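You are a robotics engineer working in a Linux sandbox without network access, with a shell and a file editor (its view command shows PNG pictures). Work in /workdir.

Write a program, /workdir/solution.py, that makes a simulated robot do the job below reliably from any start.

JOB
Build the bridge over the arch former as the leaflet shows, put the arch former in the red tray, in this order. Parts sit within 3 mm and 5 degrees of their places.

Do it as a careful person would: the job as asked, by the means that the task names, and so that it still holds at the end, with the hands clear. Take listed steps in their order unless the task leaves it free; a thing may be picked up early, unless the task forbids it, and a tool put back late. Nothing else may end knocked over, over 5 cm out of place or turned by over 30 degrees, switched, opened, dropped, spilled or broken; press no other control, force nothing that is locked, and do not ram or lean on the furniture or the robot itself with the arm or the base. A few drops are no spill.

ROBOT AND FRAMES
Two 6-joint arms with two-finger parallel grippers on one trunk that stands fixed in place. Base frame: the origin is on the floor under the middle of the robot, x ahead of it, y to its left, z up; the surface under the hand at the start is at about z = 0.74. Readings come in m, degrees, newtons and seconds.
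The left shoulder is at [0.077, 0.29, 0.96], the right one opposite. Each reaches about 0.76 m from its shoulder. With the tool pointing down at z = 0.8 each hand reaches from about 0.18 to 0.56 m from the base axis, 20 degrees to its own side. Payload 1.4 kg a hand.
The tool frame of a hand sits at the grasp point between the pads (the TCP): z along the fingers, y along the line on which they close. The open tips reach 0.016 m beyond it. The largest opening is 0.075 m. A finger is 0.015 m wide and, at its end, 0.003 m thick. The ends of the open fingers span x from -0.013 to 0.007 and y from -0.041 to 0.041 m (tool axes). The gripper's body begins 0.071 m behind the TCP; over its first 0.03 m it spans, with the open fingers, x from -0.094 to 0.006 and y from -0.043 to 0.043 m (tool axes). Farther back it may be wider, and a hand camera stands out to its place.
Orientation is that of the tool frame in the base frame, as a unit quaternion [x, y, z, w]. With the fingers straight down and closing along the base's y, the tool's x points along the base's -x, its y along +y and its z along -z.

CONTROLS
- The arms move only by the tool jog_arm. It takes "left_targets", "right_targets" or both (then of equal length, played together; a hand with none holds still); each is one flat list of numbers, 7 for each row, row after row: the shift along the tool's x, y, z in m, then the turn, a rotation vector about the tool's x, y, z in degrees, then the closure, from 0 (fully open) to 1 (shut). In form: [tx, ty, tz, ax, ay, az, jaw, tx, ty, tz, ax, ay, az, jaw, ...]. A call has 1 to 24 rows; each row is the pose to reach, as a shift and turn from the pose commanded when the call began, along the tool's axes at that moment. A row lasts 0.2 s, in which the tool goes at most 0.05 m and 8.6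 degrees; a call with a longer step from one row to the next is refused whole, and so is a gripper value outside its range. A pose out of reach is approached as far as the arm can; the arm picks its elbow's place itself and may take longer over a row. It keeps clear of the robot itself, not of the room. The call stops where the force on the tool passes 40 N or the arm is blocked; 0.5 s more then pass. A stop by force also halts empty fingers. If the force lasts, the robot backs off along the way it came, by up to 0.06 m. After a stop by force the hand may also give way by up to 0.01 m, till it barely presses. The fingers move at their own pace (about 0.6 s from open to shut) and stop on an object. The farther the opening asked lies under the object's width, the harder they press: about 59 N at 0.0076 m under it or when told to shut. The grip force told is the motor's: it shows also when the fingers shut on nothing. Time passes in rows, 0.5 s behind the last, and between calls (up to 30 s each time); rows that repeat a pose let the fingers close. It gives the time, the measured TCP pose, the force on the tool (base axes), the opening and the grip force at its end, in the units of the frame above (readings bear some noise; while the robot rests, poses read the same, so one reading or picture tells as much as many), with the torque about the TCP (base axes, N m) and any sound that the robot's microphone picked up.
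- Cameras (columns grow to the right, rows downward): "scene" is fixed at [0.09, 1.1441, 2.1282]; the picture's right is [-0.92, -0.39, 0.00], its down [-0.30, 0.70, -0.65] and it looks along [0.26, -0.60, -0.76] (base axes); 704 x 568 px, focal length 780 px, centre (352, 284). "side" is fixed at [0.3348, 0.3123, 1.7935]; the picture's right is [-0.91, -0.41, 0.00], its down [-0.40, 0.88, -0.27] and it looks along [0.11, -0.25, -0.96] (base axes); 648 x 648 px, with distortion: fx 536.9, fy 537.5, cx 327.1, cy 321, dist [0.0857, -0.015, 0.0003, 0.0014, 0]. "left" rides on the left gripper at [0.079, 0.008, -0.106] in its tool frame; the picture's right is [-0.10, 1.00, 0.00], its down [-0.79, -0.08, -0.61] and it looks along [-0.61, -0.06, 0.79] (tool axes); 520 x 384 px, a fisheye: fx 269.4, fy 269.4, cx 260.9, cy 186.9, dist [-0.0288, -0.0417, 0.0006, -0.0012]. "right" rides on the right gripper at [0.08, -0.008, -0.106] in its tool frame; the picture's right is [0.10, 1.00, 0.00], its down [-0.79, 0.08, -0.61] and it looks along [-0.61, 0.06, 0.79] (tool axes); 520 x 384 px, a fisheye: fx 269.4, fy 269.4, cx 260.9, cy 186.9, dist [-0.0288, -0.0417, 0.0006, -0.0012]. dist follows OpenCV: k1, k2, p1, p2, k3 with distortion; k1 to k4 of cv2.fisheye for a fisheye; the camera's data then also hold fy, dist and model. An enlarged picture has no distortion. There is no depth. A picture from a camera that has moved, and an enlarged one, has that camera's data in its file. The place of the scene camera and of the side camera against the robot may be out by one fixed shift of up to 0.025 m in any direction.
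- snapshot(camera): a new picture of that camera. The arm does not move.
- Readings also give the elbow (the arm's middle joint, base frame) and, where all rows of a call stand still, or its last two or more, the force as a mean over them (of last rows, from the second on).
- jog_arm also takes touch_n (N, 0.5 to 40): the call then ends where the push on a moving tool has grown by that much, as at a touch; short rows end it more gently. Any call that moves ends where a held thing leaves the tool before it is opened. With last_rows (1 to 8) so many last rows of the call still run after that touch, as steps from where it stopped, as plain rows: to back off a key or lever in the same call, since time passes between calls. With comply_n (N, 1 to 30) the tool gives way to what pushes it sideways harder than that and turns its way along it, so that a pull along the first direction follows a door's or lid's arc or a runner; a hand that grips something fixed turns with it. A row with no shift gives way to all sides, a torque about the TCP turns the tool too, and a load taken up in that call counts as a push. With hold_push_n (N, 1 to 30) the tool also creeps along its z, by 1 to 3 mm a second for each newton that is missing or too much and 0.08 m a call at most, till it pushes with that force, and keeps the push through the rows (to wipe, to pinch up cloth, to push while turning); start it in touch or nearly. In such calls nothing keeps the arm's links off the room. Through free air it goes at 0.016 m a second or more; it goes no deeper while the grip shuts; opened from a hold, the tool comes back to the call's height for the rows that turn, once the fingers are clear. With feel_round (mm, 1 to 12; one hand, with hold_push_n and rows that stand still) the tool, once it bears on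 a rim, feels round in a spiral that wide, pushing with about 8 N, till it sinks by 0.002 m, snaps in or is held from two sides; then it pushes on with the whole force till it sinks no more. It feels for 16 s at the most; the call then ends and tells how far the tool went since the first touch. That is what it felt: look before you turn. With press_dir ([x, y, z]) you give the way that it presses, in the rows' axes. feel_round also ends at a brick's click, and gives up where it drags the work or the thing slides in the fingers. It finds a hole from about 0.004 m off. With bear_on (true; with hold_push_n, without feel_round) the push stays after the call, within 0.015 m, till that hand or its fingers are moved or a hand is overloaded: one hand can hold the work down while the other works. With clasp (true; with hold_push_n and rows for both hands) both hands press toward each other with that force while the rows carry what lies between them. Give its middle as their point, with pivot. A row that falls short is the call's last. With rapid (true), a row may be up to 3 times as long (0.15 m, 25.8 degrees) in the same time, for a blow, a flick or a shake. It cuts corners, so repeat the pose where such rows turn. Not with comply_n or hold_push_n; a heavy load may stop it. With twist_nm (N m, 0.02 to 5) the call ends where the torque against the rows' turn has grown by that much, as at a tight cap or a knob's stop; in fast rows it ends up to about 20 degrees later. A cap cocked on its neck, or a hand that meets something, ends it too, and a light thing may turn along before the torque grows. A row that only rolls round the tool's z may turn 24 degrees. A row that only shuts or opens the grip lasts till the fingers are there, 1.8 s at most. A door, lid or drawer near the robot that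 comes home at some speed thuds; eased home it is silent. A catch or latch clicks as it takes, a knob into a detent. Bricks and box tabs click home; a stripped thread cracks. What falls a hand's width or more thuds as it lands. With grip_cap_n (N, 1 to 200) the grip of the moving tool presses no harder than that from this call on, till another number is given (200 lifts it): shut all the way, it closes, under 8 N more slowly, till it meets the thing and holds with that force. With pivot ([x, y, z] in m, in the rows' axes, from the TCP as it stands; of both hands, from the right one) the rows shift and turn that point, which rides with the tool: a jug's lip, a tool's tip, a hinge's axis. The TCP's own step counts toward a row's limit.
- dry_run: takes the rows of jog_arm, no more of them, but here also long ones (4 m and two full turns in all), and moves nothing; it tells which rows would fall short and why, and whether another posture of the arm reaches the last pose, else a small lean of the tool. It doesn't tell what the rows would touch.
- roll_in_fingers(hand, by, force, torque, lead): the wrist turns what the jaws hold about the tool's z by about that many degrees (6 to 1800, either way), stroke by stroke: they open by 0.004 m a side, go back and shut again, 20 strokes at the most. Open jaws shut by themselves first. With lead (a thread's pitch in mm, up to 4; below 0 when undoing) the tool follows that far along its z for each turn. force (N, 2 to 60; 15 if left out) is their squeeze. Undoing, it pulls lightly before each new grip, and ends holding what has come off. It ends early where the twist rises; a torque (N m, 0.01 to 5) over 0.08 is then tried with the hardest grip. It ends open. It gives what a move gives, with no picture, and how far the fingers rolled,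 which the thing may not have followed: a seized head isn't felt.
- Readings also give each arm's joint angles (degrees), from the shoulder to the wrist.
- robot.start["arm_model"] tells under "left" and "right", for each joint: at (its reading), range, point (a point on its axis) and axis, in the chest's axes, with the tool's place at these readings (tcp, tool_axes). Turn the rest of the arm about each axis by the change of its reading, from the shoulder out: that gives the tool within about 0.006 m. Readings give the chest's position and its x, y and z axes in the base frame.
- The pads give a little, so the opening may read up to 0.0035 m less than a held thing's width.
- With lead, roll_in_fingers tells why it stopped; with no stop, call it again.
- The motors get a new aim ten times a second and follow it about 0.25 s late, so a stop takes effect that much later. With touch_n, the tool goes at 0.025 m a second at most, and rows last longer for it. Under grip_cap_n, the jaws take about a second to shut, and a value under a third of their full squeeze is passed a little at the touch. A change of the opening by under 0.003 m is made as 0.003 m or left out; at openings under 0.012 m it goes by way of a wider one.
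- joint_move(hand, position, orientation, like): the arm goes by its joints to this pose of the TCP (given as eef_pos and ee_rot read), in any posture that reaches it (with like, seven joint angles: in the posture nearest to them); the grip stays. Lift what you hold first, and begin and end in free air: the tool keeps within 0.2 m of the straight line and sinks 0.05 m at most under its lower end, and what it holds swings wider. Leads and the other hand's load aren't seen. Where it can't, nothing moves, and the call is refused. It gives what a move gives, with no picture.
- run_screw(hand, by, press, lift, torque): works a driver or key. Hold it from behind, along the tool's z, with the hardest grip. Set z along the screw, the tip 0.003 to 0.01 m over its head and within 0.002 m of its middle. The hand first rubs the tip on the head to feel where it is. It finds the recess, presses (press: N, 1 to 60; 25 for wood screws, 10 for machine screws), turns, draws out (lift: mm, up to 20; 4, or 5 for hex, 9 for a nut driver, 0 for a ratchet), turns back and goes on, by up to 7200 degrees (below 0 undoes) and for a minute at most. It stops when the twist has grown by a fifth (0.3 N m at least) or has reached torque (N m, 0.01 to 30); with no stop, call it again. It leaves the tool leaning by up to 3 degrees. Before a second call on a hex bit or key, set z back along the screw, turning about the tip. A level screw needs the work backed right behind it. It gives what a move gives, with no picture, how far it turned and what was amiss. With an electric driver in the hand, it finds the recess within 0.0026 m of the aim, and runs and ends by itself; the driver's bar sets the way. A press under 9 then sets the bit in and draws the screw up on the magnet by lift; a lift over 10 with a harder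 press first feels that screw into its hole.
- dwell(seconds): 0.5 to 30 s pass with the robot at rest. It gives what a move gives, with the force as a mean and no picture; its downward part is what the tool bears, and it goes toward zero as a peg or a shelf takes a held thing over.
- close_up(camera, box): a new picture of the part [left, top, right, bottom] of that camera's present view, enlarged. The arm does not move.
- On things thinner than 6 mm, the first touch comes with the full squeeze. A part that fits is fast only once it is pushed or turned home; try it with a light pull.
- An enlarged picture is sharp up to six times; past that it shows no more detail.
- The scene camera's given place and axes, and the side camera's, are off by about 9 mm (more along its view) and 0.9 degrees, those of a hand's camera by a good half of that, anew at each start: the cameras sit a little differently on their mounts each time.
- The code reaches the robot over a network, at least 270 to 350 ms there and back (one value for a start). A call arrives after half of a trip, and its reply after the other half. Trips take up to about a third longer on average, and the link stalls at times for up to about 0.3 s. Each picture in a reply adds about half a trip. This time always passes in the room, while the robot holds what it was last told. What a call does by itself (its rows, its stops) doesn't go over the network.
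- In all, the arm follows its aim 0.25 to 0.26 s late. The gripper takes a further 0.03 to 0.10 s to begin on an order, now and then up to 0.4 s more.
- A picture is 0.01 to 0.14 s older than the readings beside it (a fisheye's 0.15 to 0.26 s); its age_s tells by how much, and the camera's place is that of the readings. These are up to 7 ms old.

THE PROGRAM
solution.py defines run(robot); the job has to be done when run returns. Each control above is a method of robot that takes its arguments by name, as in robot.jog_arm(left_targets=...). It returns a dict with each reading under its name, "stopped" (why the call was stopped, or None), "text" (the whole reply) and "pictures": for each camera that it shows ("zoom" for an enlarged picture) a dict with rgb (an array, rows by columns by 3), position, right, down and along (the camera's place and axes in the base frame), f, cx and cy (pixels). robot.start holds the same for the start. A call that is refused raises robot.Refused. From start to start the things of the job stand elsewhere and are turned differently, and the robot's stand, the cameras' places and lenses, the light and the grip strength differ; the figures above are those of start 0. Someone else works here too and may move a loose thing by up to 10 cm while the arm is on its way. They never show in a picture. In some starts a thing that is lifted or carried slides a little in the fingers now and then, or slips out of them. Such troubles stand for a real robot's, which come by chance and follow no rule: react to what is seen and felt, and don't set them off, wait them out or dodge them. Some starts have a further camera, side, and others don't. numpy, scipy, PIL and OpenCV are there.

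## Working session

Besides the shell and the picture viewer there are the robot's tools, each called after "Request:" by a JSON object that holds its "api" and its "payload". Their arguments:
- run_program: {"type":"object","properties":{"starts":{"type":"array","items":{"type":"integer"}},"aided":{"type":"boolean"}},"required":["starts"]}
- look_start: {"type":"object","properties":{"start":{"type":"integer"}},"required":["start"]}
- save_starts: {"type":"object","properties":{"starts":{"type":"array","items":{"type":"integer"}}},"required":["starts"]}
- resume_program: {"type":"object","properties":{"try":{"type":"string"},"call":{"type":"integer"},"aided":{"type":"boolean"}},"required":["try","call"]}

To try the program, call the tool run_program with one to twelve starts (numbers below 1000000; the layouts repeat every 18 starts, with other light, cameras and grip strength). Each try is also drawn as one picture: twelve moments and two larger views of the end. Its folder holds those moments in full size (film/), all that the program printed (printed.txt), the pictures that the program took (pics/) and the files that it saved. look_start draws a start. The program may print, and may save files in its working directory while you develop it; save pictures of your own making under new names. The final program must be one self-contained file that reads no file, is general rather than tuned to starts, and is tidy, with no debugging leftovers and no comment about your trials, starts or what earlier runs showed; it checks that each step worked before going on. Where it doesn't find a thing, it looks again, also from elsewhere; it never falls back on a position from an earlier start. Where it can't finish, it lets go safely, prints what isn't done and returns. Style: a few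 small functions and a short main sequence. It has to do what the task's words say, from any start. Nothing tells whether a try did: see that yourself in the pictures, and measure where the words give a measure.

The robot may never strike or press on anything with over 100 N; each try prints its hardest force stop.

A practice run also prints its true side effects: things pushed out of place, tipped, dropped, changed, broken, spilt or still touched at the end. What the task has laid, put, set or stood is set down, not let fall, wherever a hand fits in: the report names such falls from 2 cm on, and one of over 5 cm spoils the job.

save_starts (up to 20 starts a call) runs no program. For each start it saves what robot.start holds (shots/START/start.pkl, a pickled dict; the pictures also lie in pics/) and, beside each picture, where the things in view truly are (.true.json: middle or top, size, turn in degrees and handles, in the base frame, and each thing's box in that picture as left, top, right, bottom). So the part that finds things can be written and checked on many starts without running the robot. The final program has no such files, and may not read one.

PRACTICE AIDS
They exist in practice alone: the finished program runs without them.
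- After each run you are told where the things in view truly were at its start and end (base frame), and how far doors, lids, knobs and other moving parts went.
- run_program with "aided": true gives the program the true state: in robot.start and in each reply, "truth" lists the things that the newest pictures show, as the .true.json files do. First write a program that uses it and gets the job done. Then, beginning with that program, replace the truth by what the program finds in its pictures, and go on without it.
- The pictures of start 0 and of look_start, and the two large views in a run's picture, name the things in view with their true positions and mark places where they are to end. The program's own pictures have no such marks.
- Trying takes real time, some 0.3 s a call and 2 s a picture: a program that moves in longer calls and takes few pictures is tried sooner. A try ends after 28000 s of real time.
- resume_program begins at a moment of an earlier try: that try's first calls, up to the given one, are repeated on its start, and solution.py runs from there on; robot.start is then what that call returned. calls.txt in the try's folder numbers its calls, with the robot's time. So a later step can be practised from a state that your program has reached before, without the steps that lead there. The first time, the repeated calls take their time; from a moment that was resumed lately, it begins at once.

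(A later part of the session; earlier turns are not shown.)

View /tmp/s.png

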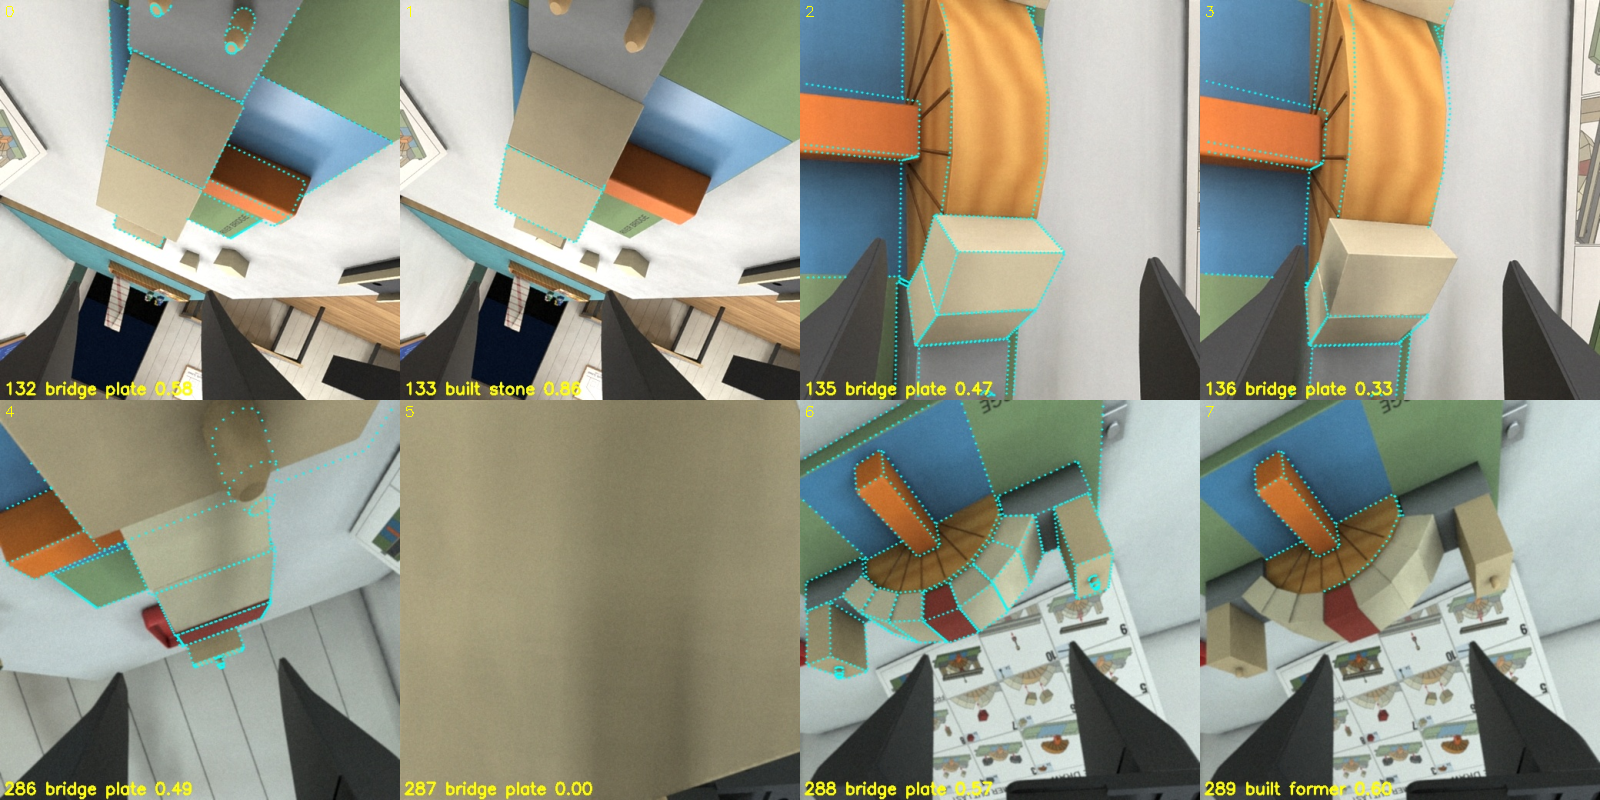

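```bash
cd /workdir && ls && wc -l src/* && cat src/a_geom.py src/b_shapes.py
```

```text
__pycache__
cells
col1.py
deckcal.py
det.py
dev0.py
e1.py
e2.py
e3.py
exp.py
f.sh
fing1.py
fing2.py
fits.py
k3.py
kcal.pkl
kcal.py
kcal2.py
kin0.py
lagfit.py
lay.py
lg.sh
lib.py
main_run.py
meas1.py
meas2.py
meas3.py
meas4.py
mock.py
mont.py
old
pics
pullcal.py
q1.py
q2.py
q3.py
resume.json
runs
seeded_run.py
sheet.py
shots
solution.py
src
start0
stats.py
survey_collect.py
t1.py
t2.py
t3.py
t4.py
t5.py
v0.py
v1.py
views
vis0.py
x_pull.py
  140 src/a_geom.py
   93 src/b_shapes.py
  120 src/c_vision.py
  256 src/d_arm.py
  179 src/f_plan.py
   72 src/g_cell.py
  132 src/h_hands.py
  199 src/i_find.py
  413 src/j_job.py
 1604 total
import collections
import functools
import itertools

import cv2
import numpy as np
from scipy import ndimage
from scipy.spatial import ConvexHull
from scipy.spatial.transform import Rotation

MM = 0.001
DEG = np.pi / 180
X, Y, Z = np.eye(3)
TABLE_Z, PLATE_Z = 0.74, 0.756


class Trouble(Exception):
    """A step did not work out; the text says what was seen or felt."""


# ---------------------------------------------------------------- poses: 4 x 4 matrices, single or stacked

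def pose(p=(0, 0, 0), rotation=np.eye(3)):
    T = np.zeros(np.broadcast_shapes(np.shape(p)[:-1], np.shape(rotation)[:-2]) + (4, 4))
    T[..., :3, :3], T[..., :3, 3], T[..., 3, 3] = rotation, p, 1
    return T


def shift(x=0.0, y=0.0, z=0.0):
    """A shift given in mm."""
    return pose(np.stack(np.broadcast_arrays(x, y, z), -1) * MM)


def turn(axis, degrees):
    a = np.asarray(degrees, float)[..., None, None] * DEG
    K = np.array([[0, -axis[2], axis[1]], [axis[2], 0, -axis[0]], [-axis[1], axis[0], 0]])
    return pose(rotation=np.eye(3) + np.sin(a) * K + (1 - np.cos(a)) * (K @ K))


def inv(T):
    R = np.swapaxes(T[..., :3, :3], -1, -2)
    return pose(-(R @ T[..., :3, 3:])[..., 0], R)


def apply(T, points):
    return np.asarray(points) @ np.swapaxes(T[..., :3, :3], -1, -2) + (T[:3, 3] if T.ndim == 2 else T[:, None, :3, 3])


def moved(T, step):
    """T shifted by step[:3] (mm) and turned about its own origin by step[3:] (degrees), in the outer frame's axes."""
    step = np.asarray(step, float)
    spin = Rotation.from_rotvec(step[..., 3:] * DEG).as_matrix() if step.shape[-1] > 3 else np.eye(3)
    return pose(T[..., :3, 3] + step[..., :3] * MM, spin @ T[..., :3, :3])


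def pivoted(T, point, axis, degrees):
    """T turned about a point, both given in the outer frame."""
    return pose(point) @ turn(axis, degrees) @ pose(-point) @ T


def between(A, B):
    """The step that takes A to B."""
    spin = Rotation.from_matrix(B[..., :3, :3] @ np.swapaxes(A[..., :3, :3], -1, -2))
    return np.concatenate([(B[..., :3, 3] - A[..., :3, 3]) / MM, spin.as_rotvec() / DEG], -1)


def apart(A, B):
    """Distance in mm and angle in degrees between two poses."""
    step = between(A, B)
    return np.linalg.norm(step[..., :3], axis=-1), np.linalg.norm(step[..., 3:], axis=-1)


def unit(v):
    return v / np.maximum(np.linalg.norm(v, axis=-1, keepdims=True), 1e-12)


# ---------------------------------------------------------------- bodies made of convex solids

def box(x, y, z):
    return np.array(list(itertools.product(x, y, z)), float)


def prism(length, outline):
    """An outline in (y, z), drawn out along x."""
    return np.array([(x, y, z) for x in (-length / 2, length / 2) for y, z in outline], float)


def lathe(outline, x=0.0, y=0.0, sides=16):
    """An outline in (radius, z), turned about an upright axis."""
    angles = np.arange(sides) * 2 * np.pi / sides
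    return np.array([(x + r * np.cos(a), y + r * np.sin(a), z) for r, z in outline for a in angles])


class Body:
    """Convex solids as their corners and face planes; the counts tell how many belong to each solid."""

    def __init__(self, corners, planes, corner_counts, plane_counts):
        self.corners, self.planes = corners, planes
        self.corner_counts, self.plane_counts = list(corner_counts), list(plane_counts)
        self.first_corner = np.cumsum([0] + self.corner_counts[:-1])
        self.first_plane = np.cumsum([0] + self.plane_counts[:-1])

    @staticmethod
    def of(*solids):
        """From corner lists in mm."""
        planes = [np.unique(ConvexHull(solid * MM).equations.round(7), axis=0) for solid in solids]
        return Body(np.vstack(solids) * MM, np.vstack(planes), map(len, solids), map(len, planes))

    @staticmethod
    def joined(bodies):
        return Body(np.vstack([b.corners for b in bodies]), np.vstack([b.planes for b in bodies]),
                    sum((b.corner_counts for b in bodies), []), sum((b.plane_counts for b in bodies), []))

    def at(self, T):
        return Body(apply(T, self.corners), self.planes @ inv(T), self.corner_counts, self.plane_counts)

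    def solids(self):
        return np.split(self.corners, self.first_corner[1:])

    def heights(self, points):
        return points @ self.planes[:, :3].T + self.planes[:, 3]

    def gaps(self, other):
        """Clearance in mm from each of the other's solids, along the best face normal; below zero where they overlap."""
        def beyond(a, b):
            lowest = np.minimum.reduceat(a.heights(b.corners), b.first_corner, axis=0)
            return np.maximum.reduceat(lowest, a.first_plane, axis=1)
        return np.maximum(beyond(self, other), beyond(other, self).T).min(1) / MM

    def gap(self, other):
        return self.gaps(other).min()

    def hides(self, points, eye):
        """Which of the points cannot be seen from the eye."""
        a, b = self.heights(points) + 0.15 * MM, self.heights(eye) + 0.15 * MM
        with np.errstate(divide="ignore", invalid="ignore"):
            t = a / (a - b)
        enter = np.maximum.reduceat(np.where(a > b, t, 0), self.first_plane, axis=1).clip(0)
        leave = np.minimum.reduceat(np.where(a < b, t, 1), self.first_plane, axis=1).clip(None, 1)
        return (enter < leave).any(1)


class Shape:
    """A thing's solids as (colour, corners in mm), with their edges and with the lines that show on them."""

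    def __init__(self, solids, lines=(), bevel=0.0):
        self.solids, self.lines = [(colour, corners * MM) for colour, corners in solids], lines
        self.body = Body.of(*(corners for _, corners in solids))
        self.bevel, self.middle = bevel * MM, (self.solids[0][1].min(0) + self.solids[0][1].max(0)) / 2
        edges = [(a * MM, b * MM, 0 * Z, 0 * Z, colour) for colour, (a, b) in lines]
        for colour, corners in self.solids:
            hull = ConvexHull(corners)
            normal = hull.equations[:, :3]
            for face, side in itertools.product(range(len(normal)), range(3)):
                other = hull.neighbors[face, side]
                if other > face and normal[face] @ normal[other] < 0.9995:
                    edges.append((*corners[np.delete(hull.simplices[face], side)], normal[face], normal[other], colour))
        self.start, self.end, self.left, self.right, self.colour = map(np.array, zip(*edges))
        self.smooth = (self.left * self.right).sum(1) > 0.9


# ---------------------------------------------------------------- the kit, in mm: x across the bridge, y along it, z up

def peg(x, y, z, height):
    return "tan", lathe([(3, z), (3, z + height - 3), (1.5, z + height)], x, y)


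def loop(colour, points):
    points = np.array(points, float)
    return [(colour, pair) for pair in zip(points, np.roll(points, 1, axis=0))]


def rectangle(x, y, z):
    return box(x, y, [z])[[0, 1, 3, 2]]


FACETS = np.linspace(-62.7, 62.7, 8) * DEG
WEDGE = prism(44, [(-11.37, 0), (11.37, 0), (15.68, 26.38), (-15.68, 26.38)])
SHAPES = {
    "plate": Shape([("green", box((-95, 45), (-150, 150), (-16, 0))), ("tan", box((21.5, 28.3), (-40, 40), (0, 5)))],
                   [line for s in (1, -1) for line in loop("green", rectangle((-22.45, 22.45), (66.2 * s, 132.55 * s), 0))]
                   + [("green", box((-95, 43), [64 * s], [0])) for s in (1, -1)]),
    "former": Shape([("orange", prism(40, [(-65.7, 0), (65.7, 0), *zip(74 * np.sin(FACETS), 74 * np.cos(FACETS) - 12.6)])),
                     ("orange", box((-85, -20), (-11, 11), (1, 25)))]),
    "abutment": Shape([("grey", prism(44, [(-32.7, 0), (32.7, 0), (32.7, 39.2), (-9.2, 39.2), (-32.7, 27.3)])),
                       peg(11, 17.85, 39.2, 8.3), peg(-11, 17.85, 39.2, 8.3)]),
    "stone": Shape([("tan", WEDGE)]),
    "keystone": Shape([("red", WEDGE)]),
    "pier": Shape([("tan", box((-22, 22), (-12.9, 12.9), (0, 55.6))), peg(0, 0, 55.6, 9)]),
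    "deck": Shape([("slate", box((-25.3, 25.3), (-140, 140), (0, 8.7))), peg(0, 0, 8.7, 9.8)]
                  + [("tan", box((21 * s, 25.3 * s), (-140, 140), (8.7, 17))) for s in (1, -1)],
                  [line for s in (1, -1) for line in loop("slate", lathe([(3.5, 8.7)], 0, 117.6 * s, 12))]),
    "lamp": Shape([("bottle", lathe([(9.1, 0), (9.1, 11.7), (2.5, 16.2)])), ("bottle", lathe([(2.5, 16.2), (2.5, 44)])),
                   ("", lathe([(7.1, 44), (7.1, 55), (1.1, 61)]))]),
    "tray": Shape([("red", box((-95, 95), (-80, 80), (0, 4)))]
                  + [("red", box((-95, 95), (76 * s, 80 * s), (0, 25))) for s in (1, -1)]
                  + [("red", box((91 * s, 95 * s), (-80, 80), (0, 25))) for s in (1, -1)]),
}
TABLE = Body.of(box((100, 1300), (-1000, 1000), (640, TABLE_Z / MM)))
LEAFLET = Body.of(box((180, 400), (-230, 230), (-16, 300)))


# ---------------------------------------------------------------- the hand, in the tool frame

def finger_solids(side, width):
    def section(z, back, thickness):
        inner = width / 2 - 0.14 + (16 - z) * 0.034
        return box((back, 6), (side * inner, side * (inner + thickness)), [z])
    sections = [section(16, -6.8, 3.2), section(-8, -26.6, 5.5), section(-28, -43.1, 13.7),
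                np.vstack([section(-48, -90, 21), section(-66, -92, 23)])]
    return [np.vstack(pair) for pair in zip(sections, sections[1:])]


FINGERS = {side: Body.of(*finger_solids(side, 0)) for side in (1, -1)}
PALM = Body.of(box((-94, 8), (-50, 50), (-87, -56)), box((-94, -14), (-30, 30), (-102, -87)),
               box((-74, -14), (-30, 30), (-198, -102)))
CAMERA = Body.of(box((-14, 80), (-14, 14), (-124, -106)),
                 apply(turn(Y, -37.6), box((-15, 15), (-24, 24), (-15, 15))) + [86.5, 0, -115.5])
WRIST = Body.of(box((-35, 97), (-35, 35), (-32, 110)))


def fingers(widths):
    return [FINGERS[side].at(shift(y=side * width / 2)) for side in (1, -1) for width in np.ravel(widths)]


def finger_outline(width):
    """The lines that bound the fingers in the hand camera's picture."""
    lines = []
    for side in (1, -1):
        tip, middle = finger_solids(side, width)[:2]
        path = [middle[7], tip[7], tip[3], tip[2], tip[0], middle[4]]
        lines += [("", pair) for pair in zip(path, path[1:])]
    return Shape([("", box((-94, -74), (-15, 15), (-102, -87)))], lines)
```

```bash
cd /workdir && cat src/c_vision.py src/d_arm.py
```

```text
# ---------------------------------------------------------------- pictures

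class View:
    """A pinhole picture, taken from the camera pose T."""

    def __init__(self, picture, T):
        self.image = picture["rgb"].astype(np.float32)
        self.f, self.centre, self.T = picture["f"], np.array([picture["cx"], picture["cy"]]), T
        self.size = np.array(self.image.shape[1::-1])

    def project(self, points):
        """Pixels and depths."""
        c = apply(inv(self.T), points)
        depth = np.maximum(c[..., 2:], MM)
        return c[..., :2] / depth * self.f + self.centre, depth[..., 0]


def edge_points(shape, T, view, blockers, spacing=5):
    """Points along the visible edges of a shape: their pixels, the pixels' normals, and how a step of T moves them."""
    eye = view.T[:3, 3]
    sight = apply(inv(T), eye) - shape.start
    left, right = (sight * shape.left).sum(1) >= 0, (sight * shape.right).sum(1) >= 0
    edges = np.flatnonzero(np.where(shape.smooth, left ^ right, left | right))
    span = shape.end - shape.start
    reach = np.maximum(np.linalg.norm(sight - span / 2, axis=1), 0.08)
    count = np.maximum(np.linalg.norm(span, axis=1) / reach * view.f / spacing, 1).astype(int)[edges]
    edge = np.repeat(edges, count)
    local = shape.start[edge] + span[edge] * np.concatenate([(np.arange(n) + 0.5) / n for n in count])[:, None]
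    points = apply(T, local)
    pixels, depth = view.project(points)
    keep = np.flatnonzero((pixels > 4).all(1) & (pixels < view.size - 5).all(1) & (depth > 0.03))
    keep = keep[~Body.joined([shape.body.at(T), *blockers]).hides(points[keep], eye)]
    edge, points, pixels, depth = edge[keep], points[keep], pixels[keep], depth[keep]

    across = unit(np.cross(span[edge] @ T[:3, :3].T, points - eye))
    faces = (shape.left[edge] + shape.right[edge]) @ T[:3, :3].T
    across *= np.where((across * faces).sum(1) < 0, -1, 1)[:, None]
    flat = across @ view.T[:3, :2]
    gain = view.f / depth / np.maximum(np.linalg.norm(flat, axis=1), 0.1)
    outline = (left ^ right)[edge]
    rounding = shape.bevel * ((across * faces).sum(1) / (1 + (shape.left * shape.right).sum(1)[edge]) - 1) * outline
    normals = unit(flat)
    pixels = pixels - normals * (rounding * gain)[:, None]
    slopes = np.hstack([across * MM, np.cross(points - T[:3, 3], across) * DEG]) * gain[:, None]
    return pixels, normals, slopes, edge, outline


def edge_strengths(view, pixels, normals, reach):
    """How clearly an edge shows at each whole-pixel offset along the normals."""
    offsets = np.arange(-reach - 2, reach + 3)
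    tangents = normals[:, ::-1] * [1, -1]
    grid = (pixels[:, None, None] + normals[:, None, None] * offsets[:, None, None]
            + tangents[:, None, None] * np.linspace(-3, 3, 5)[:, None]).astype(np.float32)
    profile = cv2.remap(view.image, grid.reshape(len(pixels), -1, 2), None, cv2.INTER_LINEAR, borderMode=cv2.BORDER_REPLICATE)
    profile = profile.reshape(len(pixels), len(offsets), 5, 3).mean(2)
    return np.linalg.norm(ndimage.gaussian_filter1d(profile, 1.1, axis=1, order=1), axis=2)[:, 2:-2]


def crests(strength):
    """Weights from 0 to 1 at the maxima of the edge strengths, and the maxima's exact offsets."""
    a, b, c = strength[:, :-2], strength[:, 1:-1], strength[:, 2:]
    offsets = np.arange(b.shape[1]) - b.shape[1] // 2 + np.clip(0.5 * (a - c) / np.minimum(a - 2 * b + c, -1e-6), -1, 1)
    return ((b >= a) & (b > c)) * b * b / (b * b + 9), offsets


class Fit:
    """Where a shape's edges lie best on those of a picture, starting from a guess that is good to `spread` (mm, degrees)."""

    ALIKE = 8                    # about so many neighbouring points err alike, and so count as one

    def __init__(self, shape, guess, view, spread, blockers=()):
        self.shape, self.guess, self.view, self.blockers = shape, guess, view, blockers
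        self.spread = np.resize(np.repeat(spread, 3) if len(spread) == 2 else spread, 6).astype(float)
        self.T, self.score, self.information, self.count = guess, 0.0, np.zeros((6, 6)), 0
        for reach, trials in ((None, 40), (8, 8), (4, 1), (4, 1)):
            if not self.improve(reach, trials):
                break

    def improve(self, reach, trials):
        pixels, normals, slopes, edge, outline = edge_points(self.shape, self.T, self.view, self.blockers)
        self.count = len(pixels)
        if self.count < 15:
            self.score = 0.0
            return False
        play = np.sqrt(((slopes * self.spread) ** 2).sum(1)).mean()
        reach = reach or int(np.clip(2.5 * play, 6, 60))
        weights, offsets = crests(edge_strengths(self.view, pixels, normals, reach))
        best = np.argsort(-weights, axis=1)[:, :max(2, reach // 4)]
        weights, offsets = np.take_along_axis(weights, best, 1), np.take_along_axis(offsets, best, 1)
        prior, drift = np.diag(self.spread ** -2), between(self.guess, self.T)

        def support(steps, blur):
            misses = offsets - (steps @ slopes.T)[..., None]
            near = weights / (1 + (misses / blur) ** 2) ** 2
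            return near, 0.5 * near.max(-1).sum(-1) - 0.5 * (((steps + drift) / self.spread) ** 2).sum(-1)

        steps = np.random.default_rng(0).normal(size=(10 * trials, 6)) * self.spread * min(1, 0.4 * reach / play)
        steps[0] = 0
        if trials > 1:
            steps = steps[np.r_[0, np.argsort(-support(steps, reach / 4)[1])[:trials // 3]]]
        steps = steps[:trials]
        for blur in np.geomspace(reach / 3, 1.2, 7):
            near = support(steps, blur)[0]
            share = near.max(-1) / blur ** 2 / (self.ALIKE if trials == 1 else 1)
            goal = (near ** 2 * offsets).sum(-1) / np.maximum((near ** 2).sum(-1), 1e-12)
            information = np.einsum("tn,ni,nj->tij", share, slopes, slopes, optimize=True)
            steps = np.linalg.solve(information + prior, ((share * goal) @ slopes - prior @ drift)[..., None])[..., 0]
        near, merit = support(steps, 1.5)
        winner = merit.argmax()
        self.T, self.information = moved(self.T, steps[winner]), information[winner]
        self.score = float(near[winner].max(-1).mean())
        return True


def best_fit(shape, guess, view, spread, blockers=(), widenings=(1, 2.5, 5)):
    """Tries ever wider spreads; a wider one has to fit clearly better."""
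    fits = [Fit(shape, guess, view, np.multiply(spread, factor), blockers) for factor in widenings]
    return fits[np.argmax([fit.score - rank * (0.03 + 4 / (fit.count + 1)) for rank, fit in enumerate(fits)])]


# ---------------------------------------------------------------- the arms

LIMITS = np.array([[-100, 64], [-88, 118], [31, 175], [-88, 88], [2, 178], [-118, 118]])
UPPER_ARM, FOREARM, FOREARM_BEND = 264, np.hypot(245, 60), np.degrees(np.arctan2(60, 245))
DOWN = turn(Y, 180)              # fingers down, camera towards the robot
HAND = DOWN @ shift(44, 0, 166.3)
AHEAD = np.array([0.0, 30, 97, 53, 90, 0])
OPEN = 75.0


def frames(side, q):
    """The six joints' frames and the tool's, for joint angles in degrees."""
    q = np.moveaxis(q, -1, 0)
    links = [shift(60, 300 * side, 960) @ turn(Z, -side * q[0]), shift(20) @ turn(Y, q[1]),
             shift(z=UPPER_ARM) @ turn(Y, q[2] - 90), shift(245, 0, 60) @ turn(Y, q[3] - 90),
             shift(z=-74) @ turn(X, side * (q[4] - 90)), turn(Z, side * q[5]), HAND]
    return list(itertools.accumulate(links, np.matmul))


def joint_angles(side, T):
    """The joint angles for tool poses, and how many mm these stay short of full stretch."""
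    T = T @ inv(HAND)
    x, y, z = np.moveaxis(T[..., :3, 3] / MM - [60, 300 * side, 960], -1, 0)
    heading = np.arctan2(y, x) / DEG
    M = turn(Z, -heading) @ T
    pitch, roll, spin = np.arctan2(M[..., 0, 2], M[..., 2, 2]), np.arcsin(-M[..., 1, 2].clip(-1, 1)), np.arctan2(M[..., 1, 0], M[..., 1, 1])
    out, up = np.hypot(x, y) - 20 + 74 * np.sin(pitch), z + 74 * np.cos(pitch)
    stretch = np.hypot(out, up)
    bend = np.arccos(((stretch ** 2 - UPPER_ARM ** 2 - FOREARM ** 2) / (2 * UPPER_ARM * FOREARM)).clip(-1, 1))
    shoulder = (np.arctan2(out, up) - np.arctan2(FOREARM * np.sin(bend), UPPER_ARM + FOREARM * np.cos(bend))) / DEG
    elbow = bend / DEG + FOREARM_BEND
    q = np.stack([-side * heading, shoulder, elbow, pitch / DEG + 180 - shoulder - elbow,
                  side * roll / DEG + 90, side * spin / DEG], -1)
    return q, UPPER_ARM + FOREARM - stretch


def levers(side, q):
    """The joints' places and axes, and the tool's place."""
    F = np.stack(frames(side, q), -3)
    axes = F[..., :6, :3, :3] @ np.array([-side * Z, Y, Y, Y, side * X, side * Z])[..., None]
    return F[..., :6, :3, 3], axes[..., 0], F[..., 6:, :3, 3]


def weight_torques(side, q):
    """Roughly what the arm's own weight puts on each joint, in N m."""
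    at, axes, tool = levers(side, q)
    centres = np.concatenate([(at[..., 1:3, :] + at[..., 2:4, :]) / 2, at[..., 4:5, :], 0.6 * at[..., 4:5, :] + 0.4 * tool], -2)
    weights = np.array([12, 10, 8, 7]) * (np.arange(6)[:, None] <= [1, 2, 3, 5])
    return (np.cross(Z, weights @ centres - weights.sum(1)[:, None] * at) * axes).sum(-1)


def joint_step(side, q, step):
    """The change of the joint angles that, to first order, shifts the tool by a step in mm."""
    at, axes, tool = levers(side, q)
    J = np.concatenate([np.cross(axes, tool - at), axes], -1)
    return np.linalg.solve(J @ np.swapaxes(J, -1, -2) + 1e-4 * np.eye(6), J[..., :3] @ step[..., None] * MM)[..., 0] / DEG


def picture_pose(picture):
    u, _, v = np.linalg.svd(np.array([picture["right"], picture["down"], picture["along"]]).T)
    return pose(picture["position"], u @ v)


class Arm:
    """One arm. It learns how far its tool and camera truly lie from the readings, and is steered in true poses."""

    # The errors: shift of the base (mm), joint offsets (degrees), joint sag (degrees per N m), step of the camera on its mount.
    BASE, OFFSET, SAG, MOUNT = slice(0, 3), slice(3, 9), slice(9, 15), slice(15, 21)
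    USUAL = np.r_[[0] * 9, 0, 0.05, 0.1, 0.5, 0.5, 0, [0] * 6]
    DOUBT = np.array([40, 40, 2, 1.5, 1.5, 1.5, 4, 4, 4, 0.01, 0.1, 0.15, 0.3, 0.4, 0.1, 6, 6, 6, 0.7, 0.7, 0.7])
    DRIFT = np.r_[[0.3] * 3, [0.03] * 6, [0] * 12]

    def __init__(self, robot, name):
        self.robot, self.name, self.side = robot, name, 1 if name == "left" else -1
        self.errors, self.covariance = self.USUAL.copy(), np.diag(self.DOUBT ** 2)
        self.lens = robot.start["pictures"][name]
        self.part, self.held = None, None            # what it holds, and that part's pose in the tool frame
        self.failed = []                             # tool poses at which a grasp went wrong
        self.take(robot.dwell(seconds=0.5))
        self.aim, self.opening = self.read, OPEN
        self.given_mount = inv(self.read) @ picture_pose(robot.snapshot(camera=name)["pictures"][name])

    def take(self, reply):
        self.read = pose(reply[self.name + "_eef_pos"], Rotation.from_quat(reply[self.name + "_ee_rot"]).as_matrix())
        self.width = reply[self.name + "_grip_width"] / MM
        if self.part:
            self.part.T = self.tool @ self.held

    def bent(self, q, errors):
        return q + errors[..., self.OFFSET] + errors[..., self.SAG] * weight_torques(self.side, q)

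    def trim(self, errors):
        """The shift in mm by which the joints make up for their offsets, so that the fingertips read true straight ahead."""
        return between(frames(self.side, self.bent(AHEAD, errors))[-1], frames(self.side, AHEAD)[-1])[..., :3]

    def true_pose(self, read, errors):
        q = joint_angles(self.side, read)[0]
        true = self.bent(q, errors)
        true += joint_step(self.side, true, self.trim(errors))
        return moved(read @ inv(frames(self.side, q)[-1]) @ frames(self.side, true)[-1], errors[..., self.BASE])

    @property
    def tool(self):
        return self.true_pose(self.read, self.errors)

    @property
    def mount(self):
        return moved(self.given_mount, self.errors[self.MOUNT])

    def stretch(self, T):
        """For true poses: the joint readings but for the sag, the true joint angles, and the mm left to the end of reach.

        Near full stretch the elbow cannot make up the trim, and the force reading runs wild.
        """
        true, true_short = joint_angles(self.side, moved(T, -self.errors[self.BASE]))
        q, short = joint_angles(self.side, moved(T, -self.errors[self.BASE] - self.trim(self.errors)))
        outward = short - true_short
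        least = np.maximum(6, abs(outward) / 2 + 1)
        spare = true_short - (2 * least - outward) ** 2 / (4 * least)
        true_short = true_short - np.minimum(spare, 0)
        short = (true_short + outward + np.sqrt(np.maximum(true_short * (true_short + 2 * outward), 0))) / 2
        elbow = FOREARM_BEND + 2 * np.arccos(1 - short / (UPPER_ARM + FOREARM)) / DEG
        q[..., 1:4] += (elbow - q[..., 2])[..., None] * [-0.49, 1, -0.51]
        return q - self.errors[self.OFFSET], true, spare

    def room(self, T):
        """How many degrees or mm the true poses T leave to the joints' limits and to the end of reach."""
        *q, spare = self.stretch(T)
        inside = np.minimum(np.array(q) - LIMITS[:, 0] + [0, 0, 99, 0, 0, 0], LIMITS[:, 1] - np.array(q))
        return np.minimum(spare, inside.min((0, -1)) - 1)

    def effort(self, T, least=2):
        """How awkward it is to work at the true poses T; endless where they leave less than the least room."""
        room = np.minimum(self.room(T), self.room(shift(z=20) @ T) + 1)
        cost = 0.3 * np.clip(9 - room, 0, None) + 2 * (1 + T[:, 2, 2]) + 3 * np.clip(-T[:, 2, 0], 0, None) ** 2
        cost += 0.5 * np.clip(5 - self.trunk_room(T), 0, None)
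        for failed in self.failed:
            cost += 8 * (abs(T - failed) < [0.3, 0.3, 0.3, 20 * MM]).all((1, 2))
        return np.where(room > least, cost, np.inf)

    def joints(self, T):
        """The joint readings that put the tool truly at T, or as near as they can."""
        aim = T
        for _ in range(3):
            q = self.stretch(aim)[0]
            q = np.clip(q - self.errors[self.SAG] * weight_torques(self.side, q), *LIMITS.T)
            aim = moved(aim, between(self.true_pose(frames(self.side, q)[-1], self.errors), T)[..., :3].clip(-4, 4))
        return q

    def learn(self, predict, fit):
        """Kalman update of the errors from a fit; predict tells for given errors where its shape should have shown."""
        noise = np.linalg.inv(fit.information + np.eye(6) * 1e-4) + np.diag([0.2, 0.2, 0.2, 0.05, 0.05, 0.05]) ** 2
        errors, self.covariance = self.errors, self.covariance + np.diag(self.DRIFT ** 2)
        for _ in range(3):
            steps = between(fit.T, predict(errors + np.vstack([np.zeros(21), np.eye(21) * 0.01])))
            H = (steps[1:] - steps[0]).T / 0.01
            play = H[:, self.OFFSET] * 0.1
            gain = self.covariance @ H.T @ np.linalg.inv(H @ self.covariance @ H.T + noise + play @ play.T)
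            errors = self.errors + gain @ (H @ (errors - self.errors) - steps[0])
        self.errors, self.covariance = errors, self.covariance - gain @ H @ self.covariance

    def learn_landmark(self, T, fit):
        read = self.read
        self.learn(lambda e: fit.view.T @ inv(self.true_pose(read, e) @ moved(self.given_mount, e[:, self.MOUNT])) @ T, fit)

    def learn_mount(self, fit):
        self.learn(lambda e: fit.view.T @ inv(moved(self.given_mount, e[:, self.MOUNT])), fit)

    def body(self, T, width, load=()):
        """The hand at the pose T, with what it carries (bodies in the tool frame)."""
        pitch = frames(self.side, joint_angles(self.side, T)[0])[3] @ shift(z=-74)
        return Body.joined([Body.joined([*fingers(width), PALM, CAMERA, *load]).at(T), WRIST.at(pitch)])

    def trunk_room(self, T):
        """How many mm the hand's camera and its body stay beyond the zone round the trunk that the robot keeps free."""
        ahead = apply(T, np.array([[120, 0, -140], [-20, 0, -60]]) * MM)[..., 0] / MM - self.errors[0] - self.trim(self.errors)[0]
        return (ahead - [135, 240]).min(-1)

    def blockers(self):
        return [body.at(self.tool) for body in fingers(self.width) + [PALM]]

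    def look(self, points, border=12):
        """An enlarged picture of the points."""
        lens = self.lens
        K = np.array([[lens["f"], 0, lens["cx"]], [0, lens["fy"], lens["cy"]], [0, 0, 1]])
        seen = apply(inv(self.tool @ self.mount), points)
        seen[:, 2] = np.maximum(seen[:, 2], MM)
        pixels = cv2.fisheye.projectPoints(seen[None], np.zeros(3), np.zeros(3), K, np.array(lens["dist"]))[0][0]
        frame = np.array([lens["cx"], lens["cy"]]) + np.array([[-180], [180]])
        low, high = np.clip([pixels.min(0) - border, pixels.max(0) + border], *frame)
        half = max((high - low).max() / 2, 45)
        middle = np.clip((low + high) / 2, frame[0] + half, frame[1] - half)
        part = np.r_[middle - half, middle + half].round().astype(int).tolist()
        for _ in range(4):       # a picture lags behind its readings, so it only counts once the arm is at rest
            picture = self.robot.close_up(camera=self.name, box=part)["pictures"]["zoom"]
            before, self.read = self.read, picture_pose(picture) @ inv(self.given_mount)
            if max(apart(before, self.read) * np.array([1, 3])) < 0.8:
                break
            trace("restless", between(before, self.read))
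        return View(picture, self.tool @ self.mount)

    def play(self, poses, openings, touching=False, **options):
        """Sends poses (as read) and openings (mm) as rows; gives the reason if the robot stopped.

        Rows count from the commanded pose, which the robot does not tell: `aim` tracks it, and in free air the readings correct it.
        """
        openings = np.broadcast_to(openings, len(poses))
        for first in range(0, len(poses), 24):
            part = slice(first, first + 24)
            steps = between(np.eye(4), inv(self.aim) @ poses[part]) * [MM, MM, MM, 1, 1, 1]
            rows = np.column_stack([steps, np.clip(1 - openings[part] / OPEN, 0, 1)])
            reply = self.robot.jog_arm(**{self.name + "_targets": rows.ravel().tolist()}, **options)
            self.take(reply)
            self.aim, self.opening = poses[part][-1], openings[part][-1]
            if reply["stopped"] or "out of reach" in reply["text"]:
                self.aim = self.read
                return reply["stopped"] or "out of reach"
        lag = between(self.aim, self.read)
        if not touching:
            if max(abs(lag * [1, 1, 1, 3, 3, 3])) > 2:
                trace("LAG", lag, len(poses), joint_angles(self.side, self.aim)[0].round())
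            self.aim = moved(self.aim, lag / 2)

    def follow(self, waypoints, pace=44.0, **options):
        """Goes by the joints through the waypoints (joint angles), at most `pace` mm a row, and eases in and out."""
        path = [joint_angles(self.side, self.aim)[0], *waypoints]
        fine = np.vstack([path[0]] + [np.linspace(a, b, 41)[1:] for a, b in zip(path, path[1:])])
        T = frames(self.side, fine)[-1]
        distance, angle = apart(T[:-1], T[1:])
        rows = np.max([distance / pace, angle / min(7.5, pace / 2), abs(np.diff(fine, axis=0)).max(1) / min(8, pace)], 0)
        way = np.r_[0, np.cumsum(rows + 1e-6)]
        speed = np.minimum(np.arange(1, way[-1] + 4.5), np.arange(1, way[-1] + 4.5)[::-1] * 0.75 - 0.75).clip(0, 3)
        marks = np.cumsum(np.r_[speed, 0, 0]) / speed.sum() * way[-1]
        q = np.column_stack([np.interp(marks, way, joint) for joint in fine.T])
        return self.play(frames(self.side, q)[-1], self.opening, **options)

    def move(self, T, pace=10.0, **options):
        """Goes straight to the true pose T."""
        here = self.true_pose(self.aim, self.errors)
        return self.follow(self.joints(moved(here, np.outer(np.arange(1, 7) / 6, between(here, T)))), pace, **options)

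    def settle(self, T, axes=(1, 1, 1)):
        """Goes to T and makes up, along the given axes, for what the joints' friction leaves it short."""
        lag = np.zeros(3)
        for _ in range(3):
            self.aim = moved(self.aim, 0.6 * lag.clip(-2.5, 2.5))
            self.move(T, pace=2.5, touching=True)
            lag = between(self.aim, self.read)[:3] * axes
            trace("  settle", lag)
            if np.linalg.norm(lag * [1, 1, 0.4]) < 0.7:
                break

    def grip(self, opening, rows=1, **options):
        return self.play(np.repeat(self.aim[None], rows, 0), np.linspace(self.opening, opening, rows + 1)[1:], **options)
```

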